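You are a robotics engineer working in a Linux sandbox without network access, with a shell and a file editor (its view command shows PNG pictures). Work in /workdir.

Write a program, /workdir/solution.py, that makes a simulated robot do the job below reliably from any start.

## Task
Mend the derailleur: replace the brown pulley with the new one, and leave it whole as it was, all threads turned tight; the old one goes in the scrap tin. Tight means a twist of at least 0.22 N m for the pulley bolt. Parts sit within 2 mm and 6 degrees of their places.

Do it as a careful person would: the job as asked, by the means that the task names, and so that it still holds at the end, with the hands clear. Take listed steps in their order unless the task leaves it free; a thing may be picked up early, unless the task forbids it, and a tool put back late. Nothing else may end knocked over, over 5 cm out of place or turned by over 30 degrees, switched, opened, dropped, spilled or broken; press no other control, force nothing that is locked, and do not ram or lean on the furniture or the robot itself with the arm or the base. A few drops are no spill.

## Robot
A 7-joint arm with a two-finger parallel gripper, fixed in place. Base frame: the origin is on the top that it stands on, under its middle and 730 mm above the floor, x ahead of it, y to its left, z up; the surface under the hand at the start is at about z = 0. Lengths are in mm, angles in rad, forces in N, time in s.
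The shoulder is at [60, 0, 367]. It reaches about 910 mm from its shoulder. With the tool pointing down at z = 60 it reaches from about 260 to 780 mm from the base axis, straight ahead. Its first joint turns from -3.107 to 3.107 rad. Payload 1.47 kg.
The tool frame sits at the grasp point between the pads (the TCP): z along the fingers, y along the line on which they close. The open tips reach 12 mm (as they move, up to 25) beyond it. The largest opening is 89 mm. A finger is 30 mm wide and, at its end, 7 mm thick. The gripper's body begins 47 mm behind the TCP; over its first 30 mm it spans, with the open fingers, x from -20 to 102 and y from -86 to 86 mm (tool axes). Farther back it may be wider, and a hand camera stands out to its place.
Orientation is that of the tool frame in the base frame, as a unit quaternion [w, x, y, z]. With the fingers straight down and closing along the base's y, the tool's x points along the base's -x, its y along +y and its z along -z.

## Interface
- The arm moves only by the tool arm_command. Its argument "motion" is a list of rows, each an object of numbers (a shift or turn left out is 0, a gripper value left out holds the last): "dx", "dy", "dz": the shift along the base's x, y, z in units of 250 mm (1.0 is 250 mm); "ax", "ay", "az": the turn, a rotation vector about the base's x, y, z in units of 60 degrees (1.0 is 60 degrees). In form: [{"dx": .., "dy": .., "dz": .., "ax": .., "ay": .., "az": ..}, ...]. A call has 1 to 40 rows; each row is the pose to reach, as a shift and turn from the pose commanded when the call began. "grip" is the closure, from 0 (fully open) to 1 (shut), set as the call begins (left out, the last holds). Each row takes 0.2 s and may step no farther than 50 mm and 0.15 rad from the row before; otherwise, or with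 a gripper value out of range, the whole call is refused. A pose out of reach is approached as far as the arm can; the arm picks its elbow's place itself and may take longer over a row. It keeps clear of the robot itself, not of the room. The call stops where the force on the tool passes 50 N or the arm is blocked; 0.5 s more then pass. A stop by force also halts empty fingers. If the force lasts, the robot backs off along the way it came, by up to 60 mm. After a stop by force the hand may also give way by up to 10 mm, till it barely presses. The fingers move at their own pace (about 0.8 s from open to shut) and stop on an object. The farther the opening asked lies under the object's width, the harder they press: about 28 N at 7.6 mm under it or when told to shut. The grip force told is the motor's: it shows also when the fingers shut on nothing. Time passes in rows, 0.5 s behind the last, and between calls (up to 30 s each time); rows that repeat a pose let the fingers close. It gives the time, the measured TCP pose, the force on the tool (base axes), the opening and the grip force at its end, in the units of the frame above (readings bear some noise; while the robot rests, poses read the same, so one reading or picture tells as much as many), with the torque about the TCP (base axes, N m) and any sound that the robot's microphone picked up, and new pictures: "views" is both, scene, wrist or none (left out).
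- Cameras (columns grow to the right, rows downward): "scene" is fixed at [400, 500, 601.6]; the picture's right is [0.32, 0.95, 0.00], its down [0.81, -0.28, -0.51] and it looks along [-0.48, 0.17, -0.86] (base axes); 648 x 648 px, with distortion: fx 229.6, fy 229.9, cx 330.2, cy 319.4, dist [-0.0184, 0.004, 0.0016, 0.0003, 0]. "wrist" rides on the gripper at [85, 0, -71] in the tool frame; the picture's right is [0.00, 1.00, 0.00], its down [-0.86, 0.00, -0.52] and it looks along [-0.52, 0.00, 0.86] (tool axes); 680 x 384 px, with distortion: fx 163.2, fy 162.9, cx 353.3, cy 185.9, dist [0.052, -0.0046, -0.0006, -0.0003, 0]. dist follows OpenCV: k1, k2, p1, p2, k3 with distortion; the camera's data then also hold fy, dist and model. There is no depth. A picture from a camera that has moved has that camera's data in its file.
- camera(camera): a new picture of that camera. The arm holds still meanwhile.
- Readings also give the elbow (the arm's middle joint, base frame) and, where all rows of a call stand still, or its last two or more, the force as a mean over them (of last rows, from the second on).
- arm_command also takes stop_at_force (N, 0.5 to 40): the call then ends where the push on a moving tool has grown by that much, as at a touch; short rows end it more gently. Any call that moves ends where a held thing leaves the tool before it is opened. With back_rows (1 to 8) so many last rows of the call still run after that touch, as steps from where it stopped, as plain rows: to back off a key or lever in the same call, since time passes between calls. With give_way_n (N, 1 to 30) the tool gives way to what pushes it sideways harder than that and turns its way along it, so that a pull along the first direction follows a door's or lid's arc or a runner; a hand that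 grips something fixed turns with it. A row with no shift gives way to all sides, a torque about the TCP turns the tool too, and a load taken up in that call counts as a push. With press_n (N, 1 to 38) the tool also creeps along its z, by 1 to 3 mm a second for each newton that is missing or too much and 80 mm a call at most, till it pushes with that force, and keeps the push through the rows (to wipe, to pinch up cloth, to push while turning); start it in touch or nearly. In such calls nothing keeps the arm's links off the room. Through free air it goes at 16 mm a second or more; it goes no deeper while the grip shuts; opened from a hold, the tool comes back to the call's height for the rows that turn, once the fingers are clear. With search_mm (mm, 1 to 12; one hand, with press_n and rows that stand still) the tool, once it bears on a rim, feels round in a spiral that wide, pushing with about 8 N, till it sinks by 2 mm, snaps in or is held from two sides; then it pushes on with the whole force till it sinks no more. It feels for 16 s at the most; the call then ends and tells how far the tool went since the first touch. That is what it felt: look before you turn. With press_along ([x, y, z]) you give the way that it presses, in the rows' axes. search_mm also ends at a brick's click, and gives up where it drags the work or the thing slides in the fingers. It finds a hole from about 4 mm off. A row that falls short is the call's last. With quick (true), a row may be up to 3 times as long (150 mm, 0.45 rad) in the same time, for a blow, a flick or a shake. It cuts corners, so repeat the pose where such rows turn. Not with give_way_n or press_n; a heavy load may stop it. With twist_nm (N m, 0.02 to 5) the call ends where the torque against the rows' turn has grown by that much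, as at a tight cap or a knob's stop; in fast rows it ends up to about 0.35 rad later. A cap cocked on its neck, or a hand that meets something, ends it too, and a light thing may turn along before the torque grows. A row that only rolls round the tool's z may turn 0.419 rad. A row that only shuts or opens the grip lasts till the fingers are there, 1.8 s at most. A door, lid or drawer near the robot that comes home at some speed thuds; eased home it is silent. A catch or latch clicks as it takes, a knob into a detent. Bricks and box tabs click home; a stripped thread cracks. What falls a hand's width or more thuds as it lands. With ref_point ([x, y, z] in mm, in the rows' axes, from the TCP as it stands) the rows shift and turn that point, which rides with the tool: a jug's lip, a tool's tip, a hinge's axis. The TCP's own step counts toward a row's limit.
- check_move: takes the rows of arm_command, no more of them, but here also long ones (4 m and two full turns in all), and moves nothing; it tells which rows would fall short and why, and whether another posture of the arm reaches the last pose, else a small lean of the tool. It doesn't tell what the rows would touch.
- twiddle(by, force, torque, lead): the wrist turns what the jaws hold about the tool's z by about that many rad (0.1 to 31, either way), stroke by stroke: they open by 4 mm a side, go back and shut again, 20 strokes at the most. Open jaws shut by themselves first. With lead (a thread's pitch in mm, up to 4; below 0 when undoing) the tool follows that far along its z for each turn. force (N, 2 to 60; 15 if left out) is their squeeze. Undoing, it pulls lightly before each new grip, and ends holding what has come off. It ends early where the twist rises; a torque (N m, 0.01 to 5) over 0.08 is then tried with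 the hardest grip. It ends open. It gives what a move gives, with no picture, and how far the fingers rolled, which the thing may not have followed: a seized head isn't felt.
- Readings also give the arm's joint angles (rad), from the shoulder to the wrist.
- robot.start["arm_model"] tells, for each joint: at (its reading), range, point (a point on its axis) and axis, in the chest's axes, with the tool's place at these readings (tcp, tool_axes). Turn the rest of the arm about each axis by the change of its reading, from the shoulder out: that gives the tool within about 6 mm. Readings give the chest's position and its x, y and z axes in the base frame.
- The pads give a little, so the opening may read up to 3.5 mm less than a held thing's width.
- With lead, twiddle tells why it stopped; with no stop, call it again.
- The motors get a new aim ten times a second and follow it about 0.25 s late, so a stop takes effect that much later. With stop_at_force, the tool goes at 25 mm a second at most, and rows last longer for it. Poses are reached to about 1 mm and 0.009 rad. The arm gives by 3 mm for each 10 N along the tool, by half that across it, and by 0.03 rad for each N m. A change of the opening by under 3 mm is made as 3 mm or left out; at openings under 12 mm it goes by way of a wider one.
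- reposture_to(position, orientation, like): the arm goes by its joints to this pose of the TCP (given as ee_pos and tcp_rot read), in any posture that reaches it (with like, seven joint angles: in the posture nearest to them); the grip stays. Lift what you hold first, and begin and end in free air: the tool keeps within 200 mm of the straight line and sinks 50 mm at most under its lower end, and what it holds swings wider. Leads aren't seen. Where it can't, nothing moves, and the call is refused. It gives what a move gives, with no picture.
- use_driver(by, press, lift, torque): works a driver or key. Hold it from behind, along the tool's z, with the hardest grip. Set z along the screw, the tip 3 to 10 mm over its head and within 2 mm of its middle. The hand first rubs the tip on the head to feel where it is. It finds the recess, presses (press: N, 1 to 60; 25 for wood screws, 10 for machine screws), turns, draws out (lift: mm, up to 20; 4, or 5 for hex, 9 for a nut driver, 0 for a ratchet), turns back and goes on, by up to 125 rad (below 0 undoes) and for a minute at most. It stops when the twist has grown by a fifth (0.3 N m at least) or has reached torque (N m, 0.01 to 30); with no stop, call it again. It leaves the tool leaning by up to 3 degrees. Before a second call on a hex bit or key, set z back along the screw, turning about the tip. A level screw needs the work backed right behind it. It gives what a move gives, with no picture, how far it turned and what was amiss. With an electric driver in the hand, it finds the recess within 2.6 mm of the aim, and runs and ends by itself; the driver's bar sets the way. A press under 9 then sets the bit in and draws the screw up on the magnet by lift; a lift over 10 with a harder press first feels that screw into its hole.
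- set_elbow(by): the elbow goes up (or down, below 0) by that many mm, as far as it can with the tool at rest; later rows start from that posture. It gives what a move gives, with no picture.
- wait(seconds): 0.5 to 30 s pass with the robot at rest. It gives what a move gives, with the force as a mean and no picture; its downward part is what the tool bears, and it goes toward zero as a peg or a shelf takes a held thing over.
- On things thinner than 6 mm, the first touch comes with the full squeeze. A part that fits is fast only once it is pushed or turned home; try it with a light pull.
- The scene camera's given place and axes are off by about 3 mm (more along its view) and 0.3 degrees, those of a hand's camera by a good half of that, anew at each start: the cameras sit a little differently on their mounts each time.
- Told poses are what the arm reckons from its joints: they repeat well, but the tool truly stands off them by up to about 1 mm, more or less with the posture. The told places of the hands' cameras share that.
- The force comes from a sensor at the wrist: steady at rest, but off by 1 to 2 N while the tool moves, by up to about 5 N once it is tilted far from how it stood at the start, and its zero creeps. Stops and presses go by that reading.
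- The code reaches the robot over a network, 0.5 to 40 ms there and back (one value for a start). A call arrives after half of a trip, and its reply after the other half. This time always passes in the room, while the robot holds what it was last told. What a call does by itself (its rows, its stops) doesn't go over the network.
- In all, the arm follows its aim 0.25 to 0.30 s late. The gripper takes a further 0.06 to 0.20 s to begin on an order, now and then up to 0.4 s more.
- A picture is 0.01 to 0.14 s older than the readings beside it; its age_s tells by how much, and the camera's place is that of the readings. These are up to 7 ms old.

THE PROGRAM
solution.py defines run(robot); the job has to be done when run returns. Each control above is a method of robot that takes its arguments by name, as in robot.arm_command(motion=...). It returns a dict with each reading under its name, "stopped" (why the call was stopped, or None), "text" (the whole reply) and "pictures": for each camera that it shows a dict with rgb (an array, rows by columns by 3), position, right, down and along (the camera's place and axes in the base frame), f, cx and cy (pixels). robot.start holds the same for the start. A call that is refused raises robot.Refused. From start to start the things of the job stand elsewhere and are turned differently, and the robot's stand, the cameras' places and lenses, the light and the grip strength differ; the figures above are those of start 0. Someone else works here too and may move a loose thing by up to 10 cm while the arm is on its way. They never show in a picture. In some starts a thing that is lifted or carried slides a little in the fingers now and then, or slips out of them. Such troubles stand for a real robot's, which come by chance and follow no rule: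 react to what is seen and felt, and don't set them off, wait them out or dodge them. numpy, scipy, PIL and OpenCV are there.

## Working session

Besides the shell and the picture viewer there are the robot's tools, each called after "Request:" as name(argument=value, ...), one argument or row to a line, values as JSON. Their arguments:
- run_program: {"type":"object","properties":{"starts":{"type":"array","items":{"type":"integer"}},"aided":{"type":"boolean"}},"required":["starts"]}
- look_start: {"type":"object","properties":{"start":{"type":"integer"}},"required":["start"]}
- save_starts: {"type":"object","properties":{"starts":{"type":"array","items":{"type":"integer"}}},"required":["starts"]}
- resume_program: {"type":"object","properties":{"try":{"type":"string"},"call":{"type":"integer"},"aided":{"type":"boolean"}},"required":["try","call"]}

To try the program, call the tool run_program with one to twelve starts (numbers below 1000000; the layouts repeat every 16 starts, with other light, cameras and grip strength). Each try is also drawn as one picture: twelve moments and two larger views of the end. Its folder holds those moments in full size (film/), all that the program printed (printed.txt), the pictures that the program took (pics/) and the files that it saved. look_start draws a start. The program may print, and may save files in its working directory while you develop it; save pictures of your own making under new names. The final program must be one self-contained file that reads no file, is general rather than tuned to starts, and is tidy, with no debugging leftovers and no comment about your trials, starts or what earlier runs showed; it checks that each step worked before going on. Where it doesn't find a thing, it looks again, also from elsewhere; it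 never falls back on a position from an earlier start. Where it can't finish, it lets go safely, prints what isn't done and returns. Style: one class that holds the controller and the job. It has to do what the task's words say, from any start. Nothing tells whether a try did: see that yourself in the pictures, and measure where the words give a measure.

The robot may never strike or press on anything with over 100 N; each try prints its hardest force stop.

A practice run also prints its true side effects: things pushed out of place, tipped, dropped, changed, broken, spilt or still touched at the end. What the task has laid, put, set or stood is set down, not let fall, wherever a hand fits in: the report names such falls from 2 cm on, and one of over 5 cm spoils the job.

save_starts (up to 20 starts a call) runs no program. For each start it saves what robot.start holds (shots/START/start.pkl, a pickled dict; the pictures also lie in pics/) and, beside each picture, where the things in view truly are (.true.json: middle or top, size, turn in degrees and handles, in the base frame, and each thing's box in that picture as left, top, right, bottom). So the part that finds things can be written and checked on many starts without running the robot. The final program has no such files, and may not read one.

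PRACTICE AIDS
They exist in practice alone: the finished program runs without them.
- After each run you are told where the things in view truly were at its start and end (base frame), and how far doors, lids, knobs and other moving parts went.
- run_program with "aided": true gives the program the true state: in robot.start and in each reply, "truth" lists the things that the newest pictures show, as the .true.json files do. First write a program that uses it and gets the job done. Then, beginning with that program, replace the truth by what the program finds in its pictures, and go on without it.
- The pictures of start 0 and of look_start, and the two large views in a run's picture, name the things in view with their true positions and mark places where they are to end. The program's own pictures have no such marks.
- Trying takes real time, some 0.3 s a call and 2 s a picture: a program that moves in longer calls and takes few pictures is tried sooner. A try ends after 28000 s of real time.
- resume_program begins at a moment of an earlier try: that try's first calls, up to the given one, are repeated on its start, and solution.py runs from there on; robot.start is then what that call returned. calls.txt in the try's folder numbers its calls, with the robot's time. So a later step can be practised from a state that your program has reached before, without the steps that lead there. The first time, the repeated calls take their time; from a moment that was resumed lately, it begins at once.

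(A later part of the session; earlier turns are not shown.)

View /workdir/v/a.png

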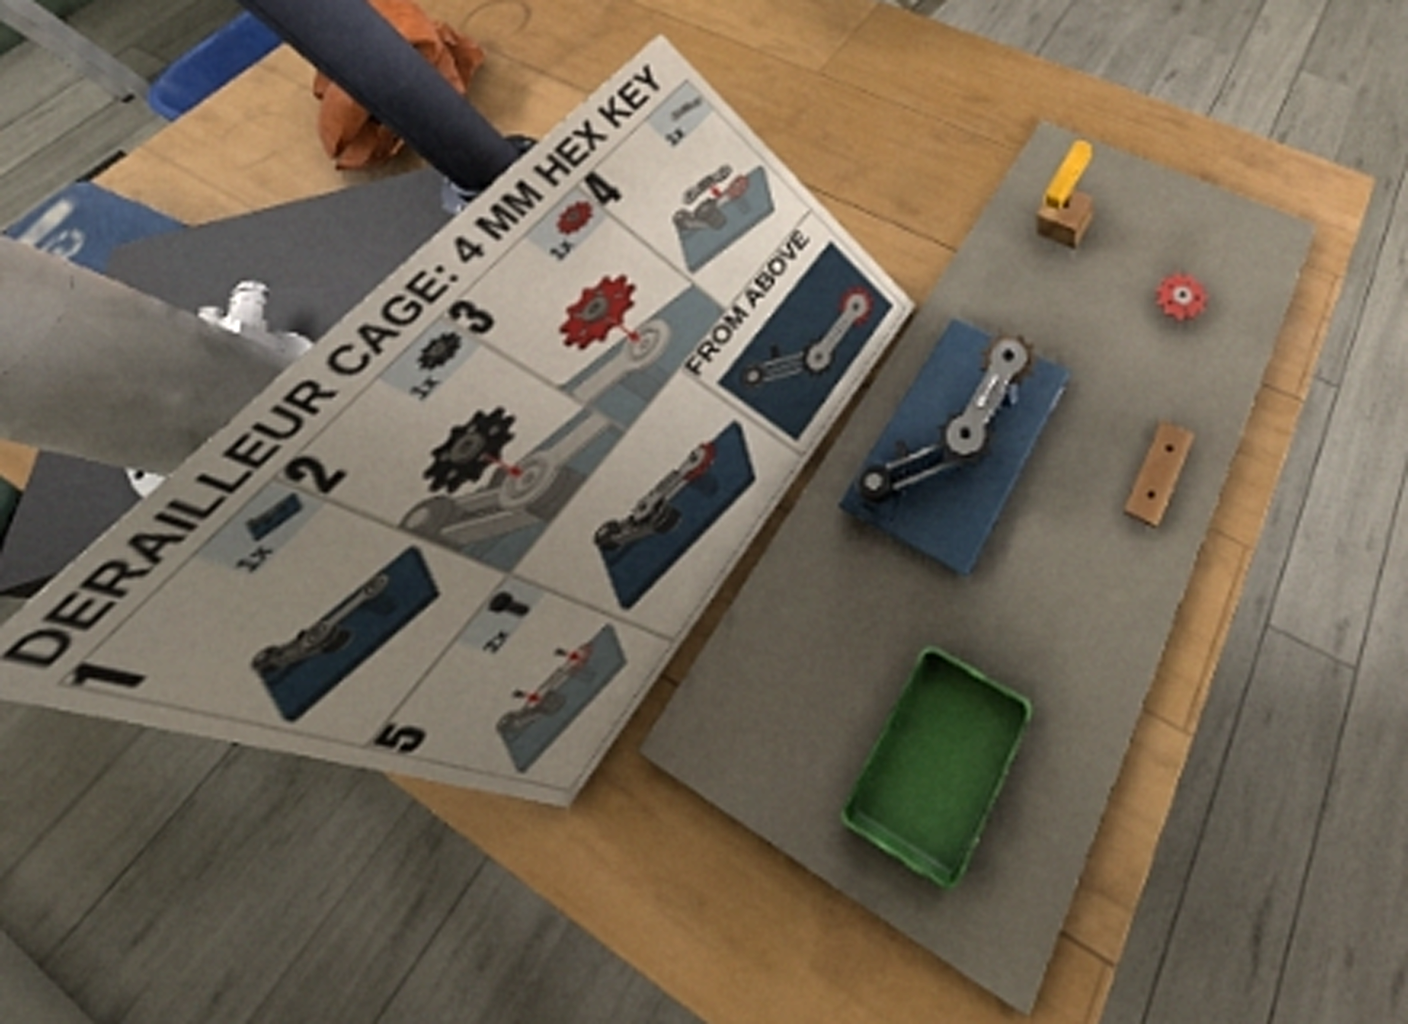

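View /workdir/v/b.png

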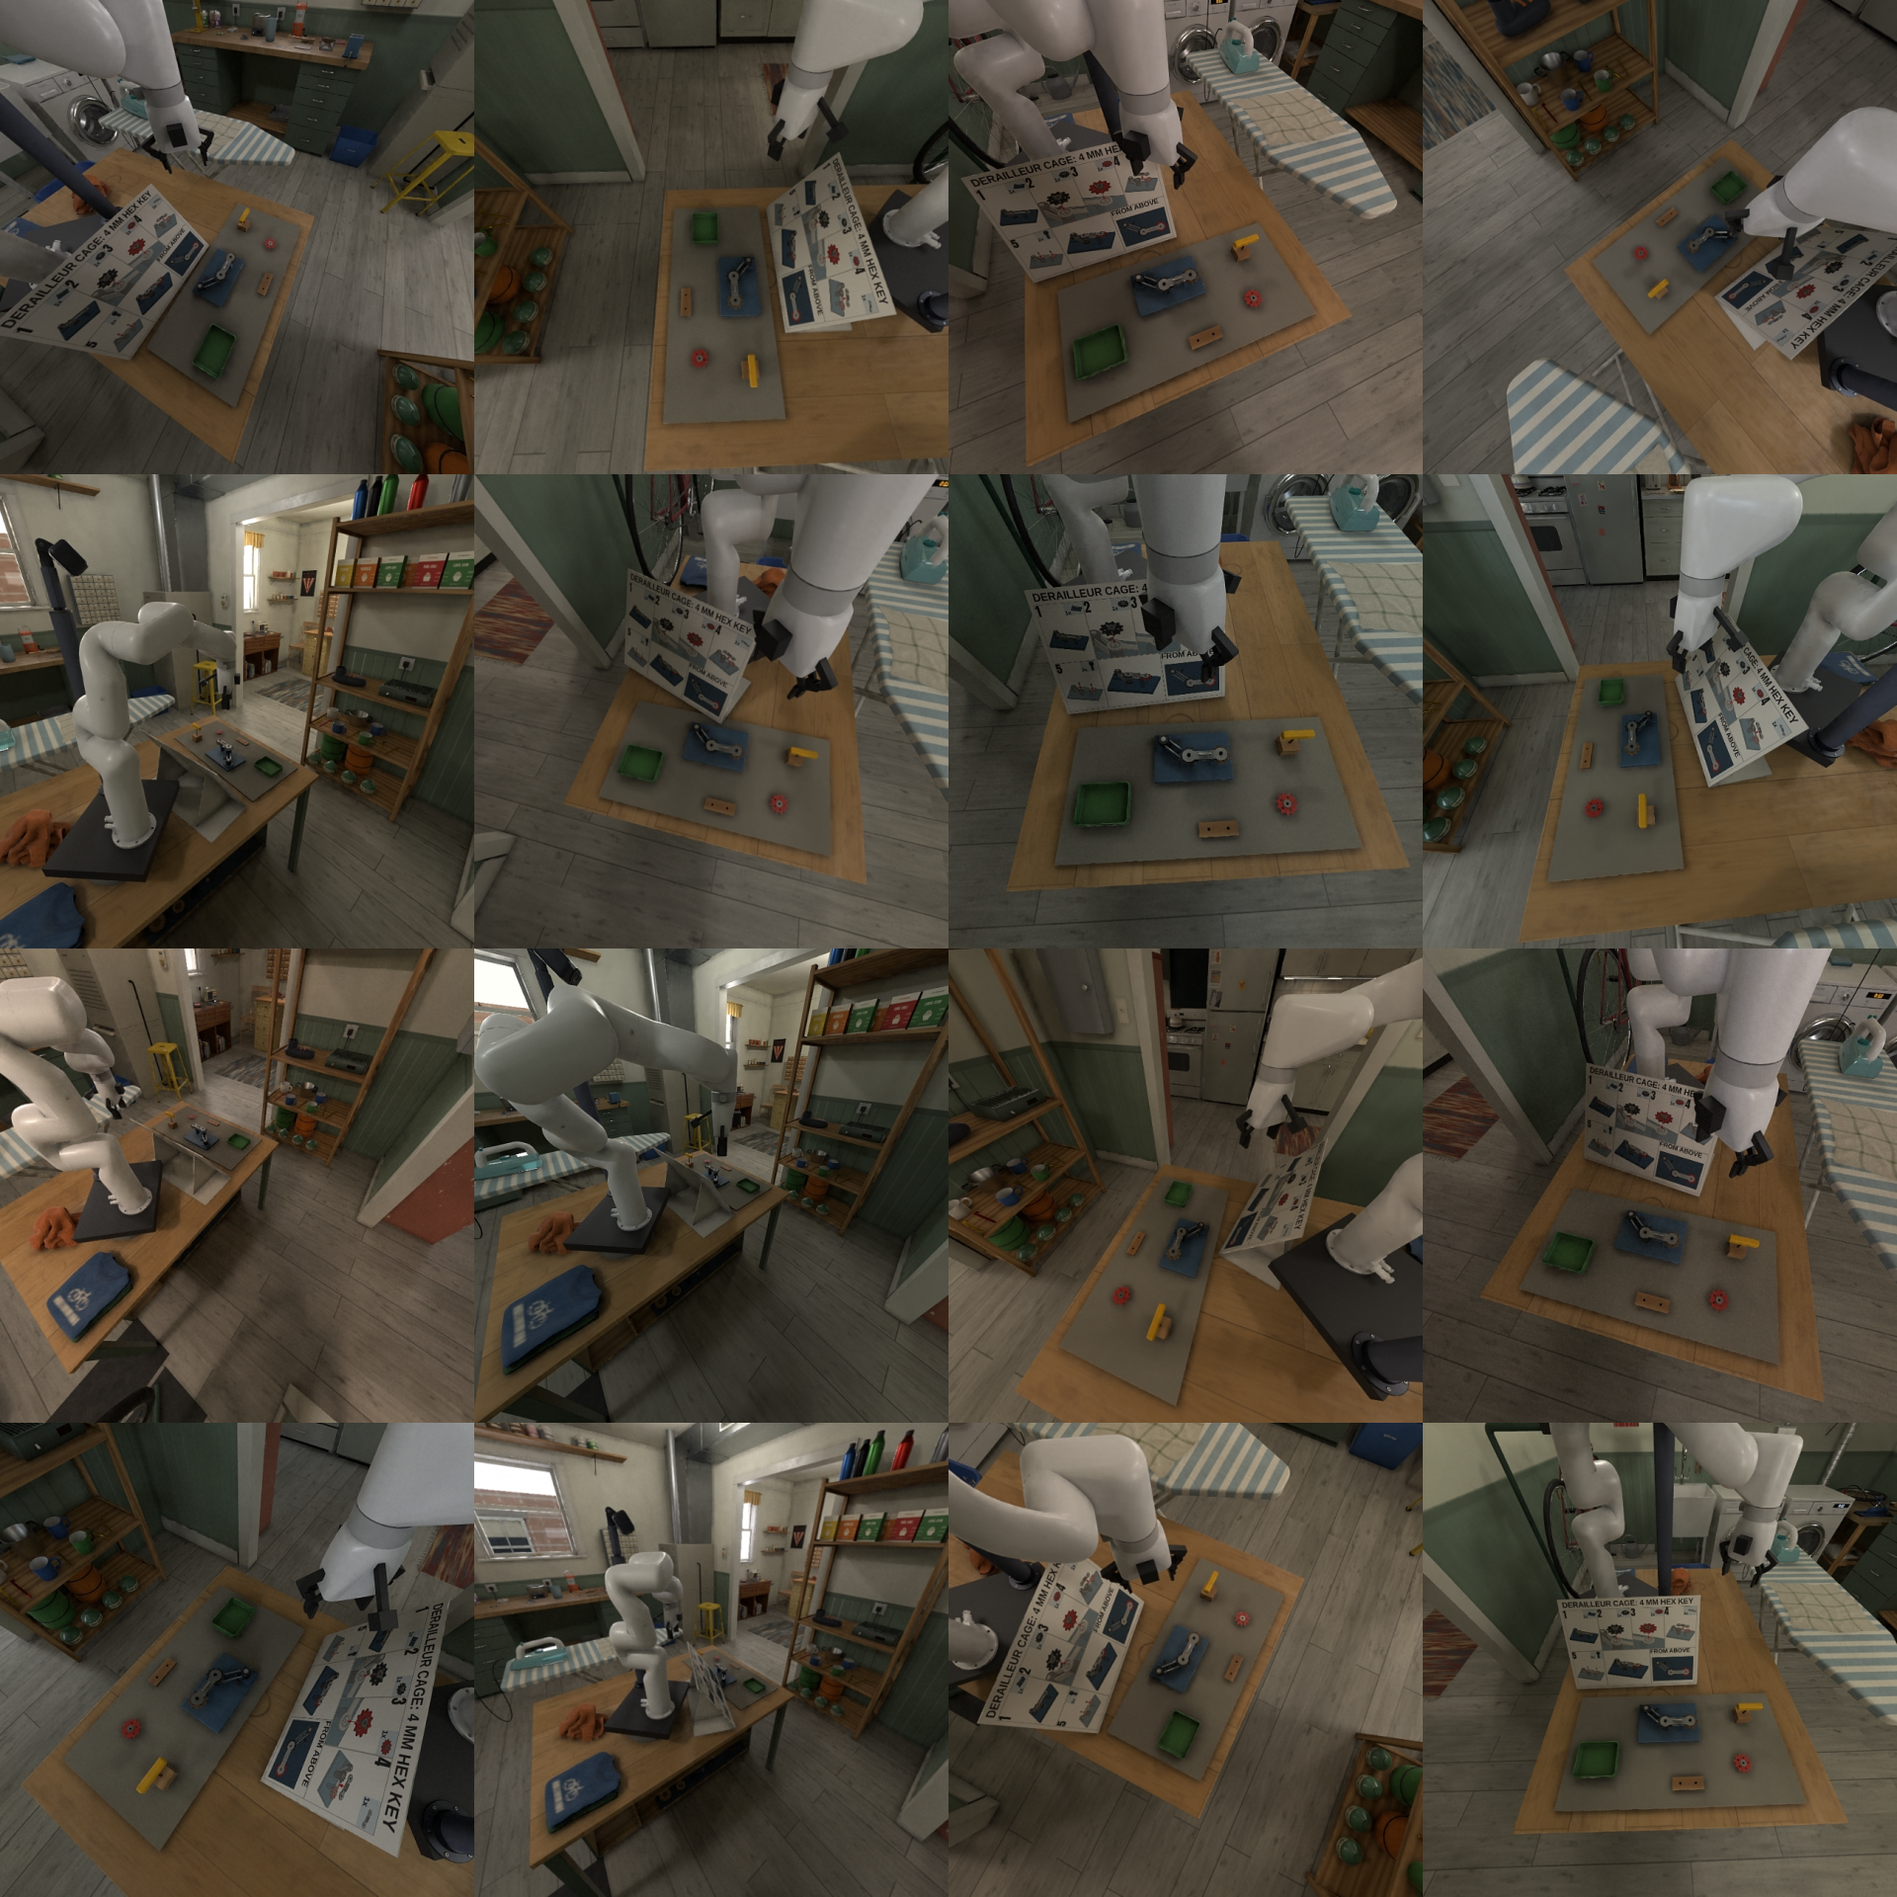

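```bash
cd /workdir; python3 -c "
import cv2, numpy as np, json, pickle
for i in range(16):
    d=pickle.load(open(f'shots/{i}/start.pkl','rb'))
    T={}
    for c in ('scene','wrist'):
        t=json.load(open(f'shots/{i}/pics/000_{c}.true.json'))
        for th in t['things']:
            T[(th['name'],tuple(th.get('centre',th.get('top',[]))))]=th
    p=d['pictures']['scene'];w=d['pictures']['wrist']
    print(i,d['ee_pos'],d['joint angles'],'scene',p['position'],p['f'],'wrist',w['f'],w['cx'],w['cy'])
    ref=[v for k,v in T.items() if k[0]=='clamped derailleur']
    r=np.array(ref[0]['centre']) if ref else np.zeros(3)
    a=np.radians(135);u=np.array([np.cos(a),np.sin(a)]);v=np.array([np.sin(a),-np.cos(a)])
    for k,th in sorted(T.items()):
        if not k[1]: print('    ',th); continue
        q=np.array(k[1])-r
        if i<2 or k[0] in('derailleur leaflet','clamped derailleur','new pulley','tee handle hex key','brown pulley') : print('      ',k[0],k[1],'uv',round(q[:2]@u),round(q[:2]@v),th.get('size'),th.get('yaw'),th.get('tilt'),{a:b for a,b in th.items() if a not in('name','centre','top','size','yaw','tilt','box')})
"
```

```text
0 [-23.9, 487.1, 308.5] [1.644, 0.099, 0.099, 1.979, -0.01, 1.065, -1.393] scene [400.  500.  601.6] 229.6 wrist 163.2 353.3 185.9
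       black pulley (232.0, 489.0, 68.0) uv -8 17 [46.0, 46.0, 8.0] 135.0 0 {'foot_top_z': [64.0, 72.0]}
       brown pulley (184.0, 537.0, 68.0) uv 59 17 [46.0, 46.0, 8.0] 135.0 0 {'foot_top_z': [64.0, 72.0]}
       cage plate (208.0, 513.0, 77.0) uv 25 17 [96.0, 28.0, 14.0] 135.0 0 {'foot_top_z': [70.0, 84.0]}
       clamped derailleur (214.0, 483.0, 38.0) uv 0 0 [180.0, 115.0, 57.0] 135.0 0 {'foot_top_z': [9.0, 66.0]}
       derailleur leaflet (153.0, 257.0, 133.0) uv -117 -203 [420.0, 193.0, 265.0] 133.0 0 {'foot_top_z': [0.0, 265.0]}
       new pulley (159.0, 704.0, 23.0) uv 195 117 [46.0, 46.0, 8.0] 135.0 0 {'foot_top_z': [19.0, 27.0]}
       repair board (237.0, 541.0, 22.0) uv 25 57 [620.0, 300.0, 44.0] 135.0 0 {'foot_top_z': [0.0, 44.0]}
       scrap tin (421.0, 414.0, 13.0) uv -195 98 [100.0, 76.0] 135.0 None {}
       tee handle hex key (47.0, 634.0, 58.0) uv 225 -11 [68.0, 16.0, 90.0] 135.0 2 {'foot_top_z': [13.0, 103.0]}
1 [413.3, 208.9, 346.6] [0.911, -0.225, -0.349, 2.206, -0.084, 1.147, -2.538] scene [220.  650.  761.6] 343.2 wrist 163.2 353.3 185.9
       black pulley (339.0, 453.0, 68.0) uv -9 18 [46.0, 46.0, 8.0] 135.0 0 {'foot_top_z': [64.0, 72.0]}
       brown pulley (290.0, 501.0, 68.0) uv 59 17 [46.0, 46.0, 8.0] 135.0 0 {'foot_top_z': [64.0, 72.0]}
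       cage plate (314.0, 477.0, 77.0) uv 25 17 [96.0, 28.0, 14.0] 135.0 0 {'foot_top_z': [70.0, 84.0]}
       clamped derailleur (320.0, 447.0, 38.0) uv 0 0 [180.0, 115.0, 57.0] 135.0 0 {'foot_top_z': [9.0, 66.0]}
       derailleur leaflet (217.0, 242.0, 133.0) uv -72 -218 [420.0, 193.0, 265.0] 135.0 0 {'foot_top_z': [0.0, 265.0]}
       new pulley (265.0, 668.0, 23.0) uv 195 117 [46.0, 46.0, 8.0] 135.0 0 {'foot_top_z': [19.0, 27.0]}
       pulley bolt (290.0, 501.0, 70.0) uv 59 17 [8.0, 8.0, 19.0] 135.0 0 {'foot_top_z': [61.0, 80.0]}
       pulley bolt (339.0, 453.0, 70.0) uv -9 18 [8.0, 8.0, 19.0] 135.0 0 {'foot_top_z': [61.0, 80.0]}
       scrap tin (527.0, 379.0, 13.0) uv -194 98 [100.0, 76.0] 135.0 None {}
       scrap tin (527.0, 379.0, 21.0) uv -194 98 [110.0, 85.0, 24.0] 135.0 0 {'foot_top_z': [9.0, 33.0]}
2 [111.4, 448.9, 268.3] [1.354, 0.01, 0.103, 2.206, -0.002, 0.925, -1.684] scene [400.  650.  601.6] 306.3 wrist 163.2 353.3 185.9
       brown pulley (220.0, 572.0, 68.0) uv 59 18 [46.0, 46.0, 8.0] 135.0 0 {'foot_top_z': [64.0, 72.0]}
       clamped derailleur (249.0, 518.0, 38.0) uv 0 0 [180.0, 115.0, 57.0] 135.0 0 {'foot_top_z': [9.0, 66.0]}
       derailleur leaflet (179.0, 256.0, 133.0) uv -136 -235 [420.0, 193.0, 265.0] 135.0 0 {'foot_top_z': [0.0, 265.0]}
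       new pulley (194.0, 739.0, 23.0) uv 195 117 [46.0, 46.0, 8.0] 135.0 0 {'foot_top_z': [19.0, 27.0]}
       tee handle hex key (82.0, 669.0, 58.0) uv 225 -11 [68.0, 16.0, 90.0] 135.0 2 {'foot_top_z': [13.0, 103.0]}
3 [201.7, 469.5, 317.8] [1.171, 0.077, 0.11, 1.977, -0.009, 1.087, -1.857] scene [ 50.  650.  761.6] 311.3 wrist 163.2 353.3 185.9
       brown pulley (220.0, 572.0, 68.0) uv 59 18 [46.0, 46.0, 8.0] 135.0 0 {'foot_top_z': [64.0, 72.0]}
       clamped derailleur (249.0, 518.0, 38.0) uv 0 0 [180.0, 115.0, 57.0] 135.0 0 {'foot_top_z': [9.0, 66.0]}
       derailleur leaflet (135.0, 270.0, 133.0) uv -95 -256 [420.0, 193.0, 265.0] 130.0 0 {'foot_top_z': [0.0, 265.0]}
       new pulley (194.0, 739.0, 23.0) uv 195 117 [46.0, 46.0, 8.0] 135.0 0 {'foot_top_z': [19.0, 27.0]}
       tee handle hex key (82.0, 669.0, 58.0) uv 225 -11 [68.0, 16.0, 90.0] 135.0 2 {'foot_top_z': [13.0, 103.0]}
4 [304.3, 438.0, 335.6] [0.972, 0.103, 0.094, 1.894, -0.01, 1.148, -2.073] scene [ 400.  -500.   761.6] 338.9 wrist 163.2 353.3 185.9
       brown pulley (255.0, 537.0, 68.0) uv 59 18 [46.0, 46.0, 8.0] 135.0 0 {'foot_top_z': [64.0, 72.0]}
       clamped derailleur (284.0, 483.0, 38.0) uv 0 0 [180.0, 115.0, 57.0] 135.0 0 {'foot_top_z': [9.0, 66.0]}
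       derailleur leaflet (172.0, 238.0, 133.0) uv -94 -252 [420.0, 193.0, 265.0] 144.0 0 {'foot_top_z': [0.0, 265.0]}
       new pulley (230.0, 704.0, 23.0) uv 194 118 [46.0, 46.0, 8.0] 135.0 0 {'foot_top_z': [19.0, 27.0]}
       tee handle hex key (117.0, 634.0, 58.0) uv 225 -11 [68.0, 16.0, 90.0] 135.0 2 {'foot_top_z': [13.0, 103.0]}
5 [198.1, 385.8, 309.1] [1.121, -0.178, 0.103, 2.286, 0.021, 1.033, -1.93] scene [400.  500.  601.6] 275.0 wrist 163.2 353.3 185.9
       brown pulley (291.0, 431.0, 68.0) uv 59 18 [46.0, 46.0, 8.0] 135.0 0 {'foot_top_z': [64.0, 72.0]}
       clamped derailleur (320.0, 377.0, 38.0) uv 0 0 [180.0, 115.0, 57.0] 135.0 0 {'foot_top_z': [9.0, 66.0]}
       derailleur leaflet (265.0, 95.0, 137.0) uv -161 -238 [420.0, 193.0, 265.0] 114.0 2 {'foot_top_z': [0.0, 275.0]}
       new pulley (265.0, 598.0, 23.0) uv 195 117 [46.0, 46.0, 8.0] 135.0 0 {'foot_top_z': [19.0, 27.0]}
       tee handle hex key (153.0, 528.0, 58.0) uv 225 -11 [68.0, 16.0, 90.0] 135.0 2 {'foot_top_z': [13.0, 103.0]}
6 [204.7, 461.2, 287.4] [1.164, 0.086, 0.105, 2.058, -0.01, 0.998, -1.868] scene [400.  650.  601.6] 351.8 wrist 163.2 353.3 185.9
       brown pulley (220.0, 572.0, 68.0) uv 59 18 [46.0, 46.0, 8.0] 135.0 0 {'foot_top_z': [64.0, 72.0]}
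       clamped derailleur (249.0, 518.0, 38.0) uv 0 0 [180.0, 115.0, 57.0] 135.0 0 {'foot_top_z': [9.0, 66.0]}
       derailleur leaflet (158.0, 258.0, 133.0) uv -120 -248 [420.0, 193.0, 265.0] 140.0 0 {'foot_top_z': [0.0, 265.0]}
       new pulley (194.0, 739.0, 23.0) uv 195 117 [46.0, 46.0, 8.0] 135.0 0 {'foot_top_z': [19.0, 27.0]}
       tee handle hex key (82.0, 669.0, 58.0) uv 225 -11 [68.0, 16.0, 90.0] 135.0 2 {'foot_top_z': [13.0, 103.0]}
7 [254.2, 310.1, 284.8] [0.874, -0.302, 0.129, 2.473, 0.045, 0.967, -2.169] scene [ 50.  650.  601.6] 292.7 wrist 163.2 353.3 185.9
       brown pulley (290.0, 501.0, 68.0) uv 59 17 [46.0, 46.0, 8.0] 135.0 0 {'foot_top_z': [64.0, 72.0]}
       clamped derailleur (320.0, 447.0, 38.0) uv 0 0 [180.0, 115.0, 57.0] 135.0 0 {'foot_top_z': [9.0, 66.0]}
       derailleur leaflet (178.0, 226.0, 133.0) uv -56 -257 [420.0, 193.0, 265.0] 141.0 0 {'foot_top_z': [0.0, 265.0]}
       new pulley (265.0, 668.0, 23.0) uv 195 117 [46.0, 46.0, 8.0] 135.0 0 {'foot_top_z': [19.0, 27.0]}
       tee handle hex key (153.0, 599.0, 58.0) uv 226 -11 [68.0, 16.0, 90.0] 135.0 2 {'foot_top_z': [13.0, 103.0]}
8 [-18.1, 412.8, 252.7] [1.642, -0.066, 0.115, 2.342, 0.01, 0.866, -1.393] scene [ 400.  -500.   761.6] 275.5 wrist 163.2 353.3 185.9
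       brown pulley (290.0, 501.0, 68.0) uv 59 17 [46.0, 46.0, 8.0] 135.0 0 {'foot_top_z': [64.0, 72.0]}
       clamped derailleur (320.0, 447.0, 38.0) uv 0 0 [180.0, 115.0, 57.0] 135.0 0 {'foot_top_z': [9.0, 66.0]}
       derailleur leaflet (235.0, 214.0, 133.0) uv -105 -225 [420.0, 193.0, 265.0] 136.0 0 {'foot_top_z': [0.0, 265.0]}
       new pulley (265.0, 668.0, 23.0) uv 195 117 [46.0, 46.0, 8.0] 135.0 0 {'foot_top_z': [19.0, 27.0]}
       tee handle hex key (153.0, 599.0, 58.0) uv 226 -11 [68.0, 16.0, 90.0] 135.0 2 {'foot_top_z': [13.0, 103.0]}
9 [385.3, 111.4, 357.6] [1.244, -0.642, -0.742, 2.36, -0.431, 1.311, -2.41] scene [ 400.  -500.   601.6] 255.2 wrist 163.2 353.3 185.9
       brown pulley (290.0, 501.0, 68.0) uv 149 559 [46.0, 46.0, 8.0] 135.0 0 {'foot_top_z': [64.0, 72.0]}
       derailleur leaflet (230.0, 222.0, 133.0) uv -6 320 [420.0, 193.0, 265.0] 137.0 0 {'foot_top_z': [0.0, 265.0]}
       new pulley (265.0, 668.0, 23.0) uv 285 660 [46.0, 46.0, 8.0] 135.0 0 {'foot_top_z': [19.0, 27.0]}
10 [369.8, 129.2, 318.0] [1.14, -0.578, -0.654, 2.485, -0.37, 1.161, -2.423] scene [ 50.  500.  601.6] 262.1 wrist 163.2 353.3 185.9
       brown pulley (290.0, 431.0, 68.0) uv 59 17 [46.0, 46.0, 8.0] 135.0 0 {'foot_top_z': [64.0, 72.0]}
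       clamped derailleur (320.0, 377.0, 38.0) uv 0 0 [180.0, 115.0, 57.0] 135.0 0 {'foot_top_z': [9.0, 66.0]}
       derailleur leaflet (271.0, 66.0, 133.0) uv -185 -255 [420.0, 193.0, 265.0] 120.0 0 {'foot_top_z': [0.0, 265.0]}
       new pulley (265.0, 598.0, 23.0) uv 195 117 [46.0, 46.0, 8.0] 135.0 0 {'foot_top_z': [19.0, 27.0]}
11 [178.9, 474.3, 303.2] [1.222, 0.087, 0.105, 2.009, -0.01, 1.047, -1.81] scene [400.  650.  601.6] 302.6 wrist 163.2 353.3 185.9
       brown pulley (290.0, 501.0, 68.0) uv 59 17 [46.0, 46.0, 8.0] 135.0 0 {'foot_top_z': [64.0, 72.0]}
       clamped derailleur (320.0, 447.0, 38.0) uv 0 0 [180.0, 115.0, 57.0] 135.0 0 {'foot_top_z': [9.0, 66.0]}
       derailleur leaflet (180.0, 188.0, 133.0) uv -84 -282 [420.0, 193.0, 265.0] 127.0 0 {'foot_top_z': [0.0, 265.0]}
       new pulley (265.0, 668.0, 23.0) uv 195 117 [46.0, 46.0, 8.0] 135.0 0 {'foot_top_z': [19.0, 27.0]}
       tee handle hex key (153.0, 598.0, 58.0) uv 225 -11 [68.0, 16.0, 90.0] 135.0 2 {'foot_top_z': [13.0, 103.0]}
12 [284.9, 287.1, 257.1] [0.766, -0.26, 0.138, 2.524, 0.047, 0.876, -2.272] scene [ 50.  500.  601.6] 332.0 wrist 163.2 353.3 185.9
       brown pulley (220.0, 572.0, 68.0) uv 59 18 [46.0, 46.0, 8.0] 135.0 0 {'foot_top_z': [64.0, 72.0]}
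       clamped derailleur (249.0, 518.0, 38.0) uv 0 0 [180.0, 115.0, 57.0] 135.0 0 {'foot_top_z': [9.0, 66.0]}
       derailleur leaflet (132.0, 258.0, 133.0) uv -101 -267 [420.0, 193.0, 265.0] 141.0 0 {'foot_top_z': [0.0, 265.0]}
       new pulley (194.0, 739.0, 23.0) uv 195 117 [46.0, 46.0, 8.0] 135.0 0 {'foot_top_z': [19.0, 27.0]}
13 [16.7, 373.9, 308.0] [1.571, -0.293, 0.106, 2.396, 0.035, 1.037, -1.487] scene [ 399.8 -648.8  760.9] 283.7 wrist 163.2 353.3 185.9
       brown pulley (255.0, 466.0, 68.0) uv 59 17 [46.0, 46.0, 8.0] 135.0 0 {'foot_top_z': [64.0, 72.0]}
       clamped derailleur (285.0, 412.0, 38.0) uv 0 0 [180.0, 115.0, 57.0] 135.0 0 {'foot_top_z': [9.0, 66.0]}
       derailleur leaflet (233.0, 177.0, 144.0) uv -129 -203 [420.0, 193.0, 265.0] 110.0 4 {'foot_top_z': [0.0, 288.0]}
       new pulley (230.0, 633.0, 23.0) uv 195 117 [46.0, 46.0, 8.0] 135.0 0 {'foot_top_z': [19.0, 27.0]}
       tee handle hex key (118.0, 563.0, 58.0) uv 225 -11 [68.0, 16.0, 90.0] 135.0 2 {'foot_top_z': [13.0, 103.0]}
14 [107.1, 503.9, 254.3] [1.379, 0.199, 0.103, 2.014, -0.026, 0.929, -1.646] scene [400.  500.  761.6] 346.4 wrist 163.2 353.3 185.9
       brown pulley (220.0, 572.0, 68.0) uv 59 18 [46.0, 46.0, 8.0] 135.0 0 {'foot_top_z': [64.0, 72.0]}
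       clamped derailleur (249.0, 518.0, 38.0) uv 0 0 [180.0, 115.0, 57.0] 135.0 0 {'foot_top_z': [9.0, 66.0]}
       derailleur leaflet (155.0, 269.0, 133.0) uv -110 -243 [420.0, 193.0, 265.0] 145.0 0 {'foot_top_z': [0.0, 265.0]}
       new pulley (194.0, 739.0, 23.0) uv 195 117 [46.0, 46.0, 8.0] 135.0 0 {'foot_top_z': [19.0, 27.0]}
       tee handle hex key (82.0, 669.0, 58.0) uv 225 -11 [68.0, 16.0, 90.0] 135.0 2 {'foot_top_z': [13.0, 103.0]}
15 [-148.2, 438.1, 294.6] [1.648, 0.091, 0.377, 2.037, -0.038, 1.023, -1.1] scene [400.  650.  601.6] 261.6 wrist 163.2 353.3 185.9
       brown pulley (220.0, 572.0, 68.0) uv 249 560 [46.0, 46.0, 8.0] 135.0 0 {'foot_top_z': [64.0, 72.0]}
       derailleur leaflet (164.0, 283.0, 133.0) uv 84 316 [420.0, 193.0, 265.0] 136.0 0 {'foot_top_z': [0.0, 265.0]}
       new pulley (194.0, 739.0, 23.0) uv 385 660 [46.0, 46.0, 8.0] 135.0 0 {'foot_top_z': [19.0, 27.0]}
       tee handle hex key (82.0, 669.0, 58.0) uv 415 531 [68.0, 16.0, 90.0] 135.0 2 {'foot_top_z': [13.0, 103.0]}
```

Request:
look_start(
  start=6,
)

```text
t: 0.0
ee_pos: [204.7, 461.2, 287.4]
tcp_rot: [0.0, 0.0, 1.0, 0.0]
force: [0.1, 0.1, 0.2]
moment: [-0.01, 0.02, 0.0]
width: 88.9
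finger_force: 0.1
joint angles: [1.164, 0.086, 0.105, 2.058, -0.01, 0.998, -1.868]
elbow: [84.9, 73.0, 654.0]
chest position: [0.2, 0.2, 367.0]
chest axes: [[1.0, 0.0004, 0.0], [-0.0004, 1.0, 0.0], [0.0, 0.0, 1.0]]
pictures: runs/002_start6/pics/000_scene.png, runs/002_start6/pics/000_wrist.png
```

```bash
cd /workdir; python3 -c "
import cv2, numpy as np
im=cv2.imread('shots/6/pics/000_scene.png')
c=im[140:560,90:580]
c=cv2.resize(c,None,fx=3.2,fy=3.2,interpolation=cv2.INTER_CUBIC)
c=np.clip(c*2.0,0,255).astype(np.uint8)
cv2.imwrite('v/a.png',c)
ims=[cv2.resize(cv2.imread(f'shots/{i}/pics/000_wrist.png'),(510,288),interpolation=cv2.INTER_AREA) for i in range(16)]
cv2.imwrite('v/b.png',np.vstack([np.hstack(ims[i*4:i*4+4]) for i in range(4)]))
"
```

```text
(no output)
```

View /workdir/v/a.png

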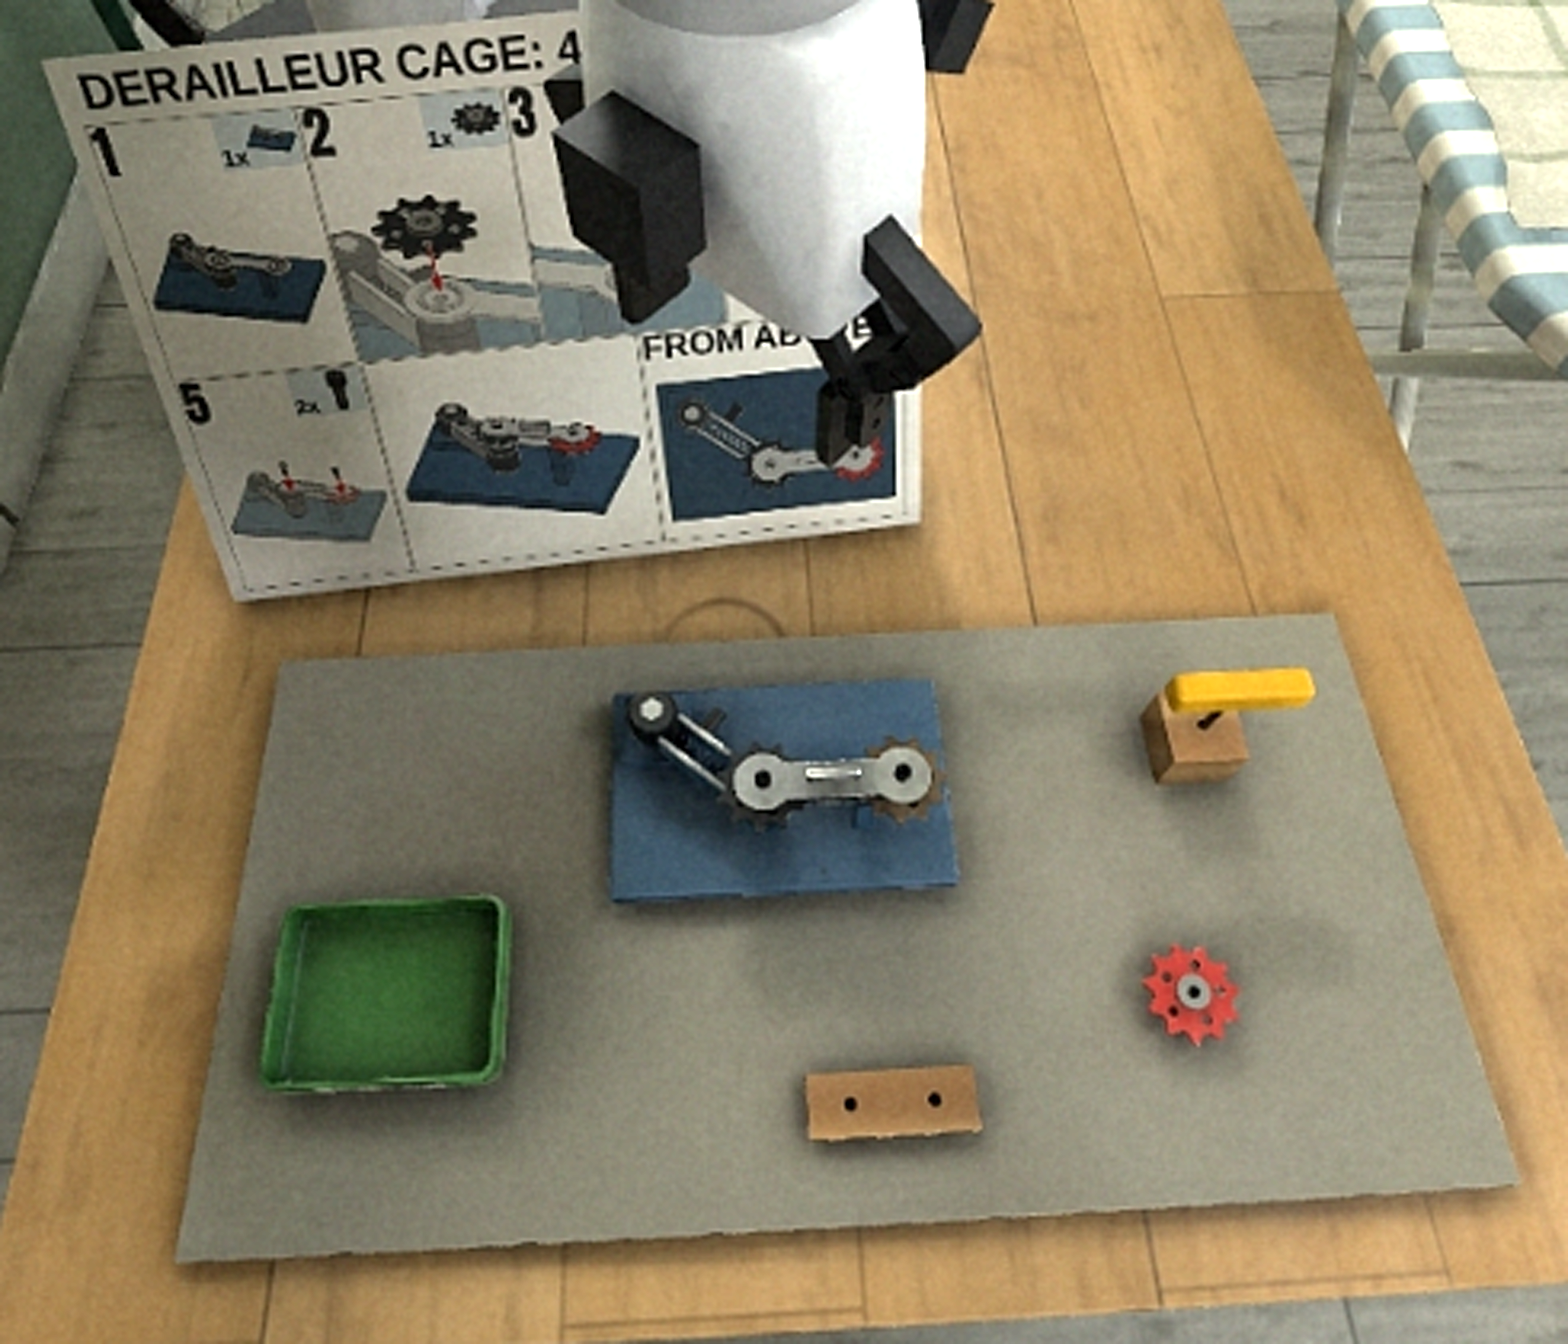

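View /workdir/v/b.png

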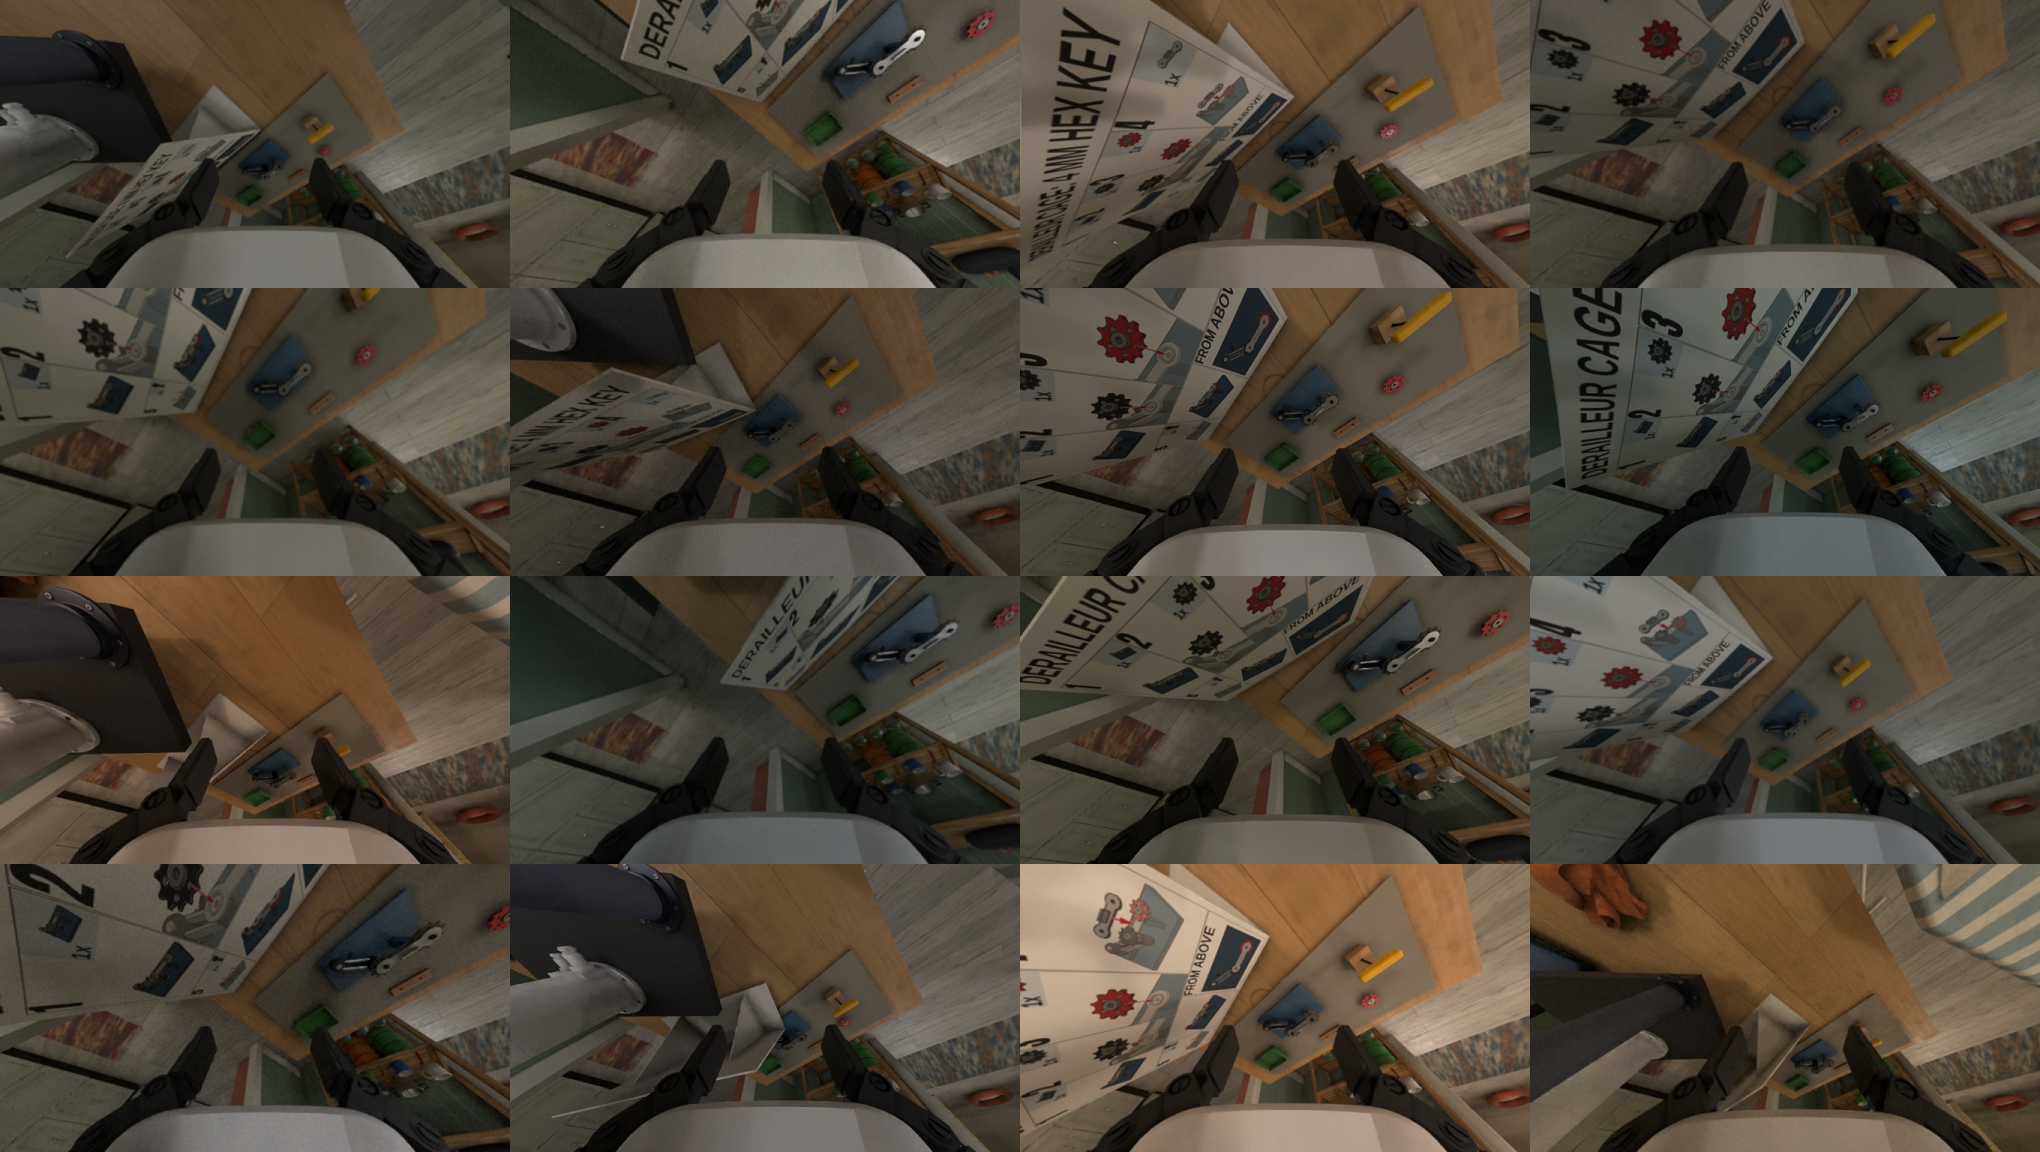

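```bash
cd /workdir; mkdir -p dev; cat > dev/base.py <<'EOF'
import pickle
import numpy as np
from scipy.spatial.transform import Rotation as Rot


def down(yaw):
    c, s = np.cos(yaw), np.sin(yaw)
    return np.array([[c, s, 0], [s, -c, 0], [0, 0, -1.0]])


class Base:
    def __init__(self, robot):
        self.robot = robot
        self.r = robot.start
        self.shots = []

    @property
    def pos(self):
        return np.array(self.r["ee_pos"], float)

    @property
    def rot(self):
        w, x, y, z = self.r["tcp_rot"]
        return Rot.from_quat([x, y, z, w]).as_matrix()

    @property
    def yaw(self):
        R = self.rot
        return np.arctan2(R[1, 0], R[0, 0])

    def show(self, tag=""):
        r = self.r
        print(tag, "|", r["text"].replace("\n", "; "))

    def brief(self, tag=""):
        r = self.r
        print(tag, "| t", r["t"], r["ee_pos"], "yaw %.1f" % np.degrees(self.yaw), "F", r["force"], "M", r["moment"], "w", r["width"], r["finger_force"], "stop", r["stopped"])

    def move(self, p=None, R=None, step=40, hold=0, **kw):
        p = self.pos if p is None else np.array(p, float)
        d = p - self.pos
        rv = np.zeros(3) if R is None else Rot.from_matrix(R @ self.rot.T).as_rotvec()
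        n = int(max(1, np.ceil(np.linalg.norm(d) / step), np.ceil(np.linalg.norm(rv) / 0.14)))
        rows = []
        for k in list(range(1, n + 1)) + [n] * hold:
            a, b = d * k / n / 250, rv * k / n / np.radians(60)
            rows.append(dict(dx=a[0], dy=a[1], dz=a[2], ax=b[0], ay=b[1], az=b[2]))
        self.r = self.robot.arm_command(motion=[{k: float(v) for k, v in r.items()} for r in rows], **kw)
        return self.r

    def grip(self, width, **kw):
        self.r = self.robot.arm_command(motion=[{}], grip=float(np.clip(1 - width / 89.0, 0, 1)), **kw)
        return self.r

    def snap(self, tag, cam="wrist"):
        r = self.robot.camera(camera=cam)
        self.shots.append(dict(tag=tag, pic=r["pictures"][cam], pos=self.pos, rot=self.rot, width=self.r["width"], truth=r.get("truth")))
        pickle.dump(self.shots, open("shots.pkl", "wb"))
        return r
EOF
cat dev/base.py > solution.py; cat >> solution.py <<'EOF'


def run(robot):
    b = Base(robot)
    print(robot.start.keys())
    print(robot.start["truth"])
    u = np.array([-1, 1, 0]) / 2 ** .5
    v = np.array([1, 1, 0]) / 2 ** .5
    Z = np.array([0, 0, 1.0])
    C = np.array([244.0, 548.0, 0])
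    b.move([b.pos[0], b.pos[1], 330]); b.show("up")
    b.move(C + 330 * Z, down(np.radians(135))); b.show("over")
    b.move(C + 230 * Z, down(np.radians(45))); b.show("over")
    r = b.snap("overview"); print(r.keys(), r["text"])
    b.move(C + 120 * Z - 30 * v, down(np.radians(45))); b.show("close")
    b.snap("der45")
    b.move(C + 100 * Z, down(np.radians(135))); b.show("close")
    b.snap("der135")
    b.move(C + 100 * Z, down(np.radians(45))); b.show("close")
    b.move(C + 100 * Z, down(np.radians(-45))); b.show("close")
    b.snap("der-45")
    b.move(C + 150 * Z + 100 * v, down(np.radians(45)))
    b.move(C + 40 * Z + 110 * v, down(np.radians(45))); b.show("rack")
    b.snap("rack")
    b.move(C + 45 * Z + 90 * v + 170 * u, down(np.radians(45))); b.show("new")
    b.snap("new")
    b.move(C + 160 * Z + 90 * v + 170 * u, down(np.radians(45)))
    b.move(C + 130 * Z - 30 * v + 200 * u, down(np.radians(45))); b.show("key")
    b.snap("key")
    b.move(C + 130 * Z - 30 * v + 200 * u, down(np.radians(135))); b.show("key")
    b.snap("key")
    for w in (60, 40, 20, 10, 0):
        b.grip(w); b.show("grip %d" % w)
    b.snap("shut")
    b.grip(89)
EOF
```

```text
(no output)
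```

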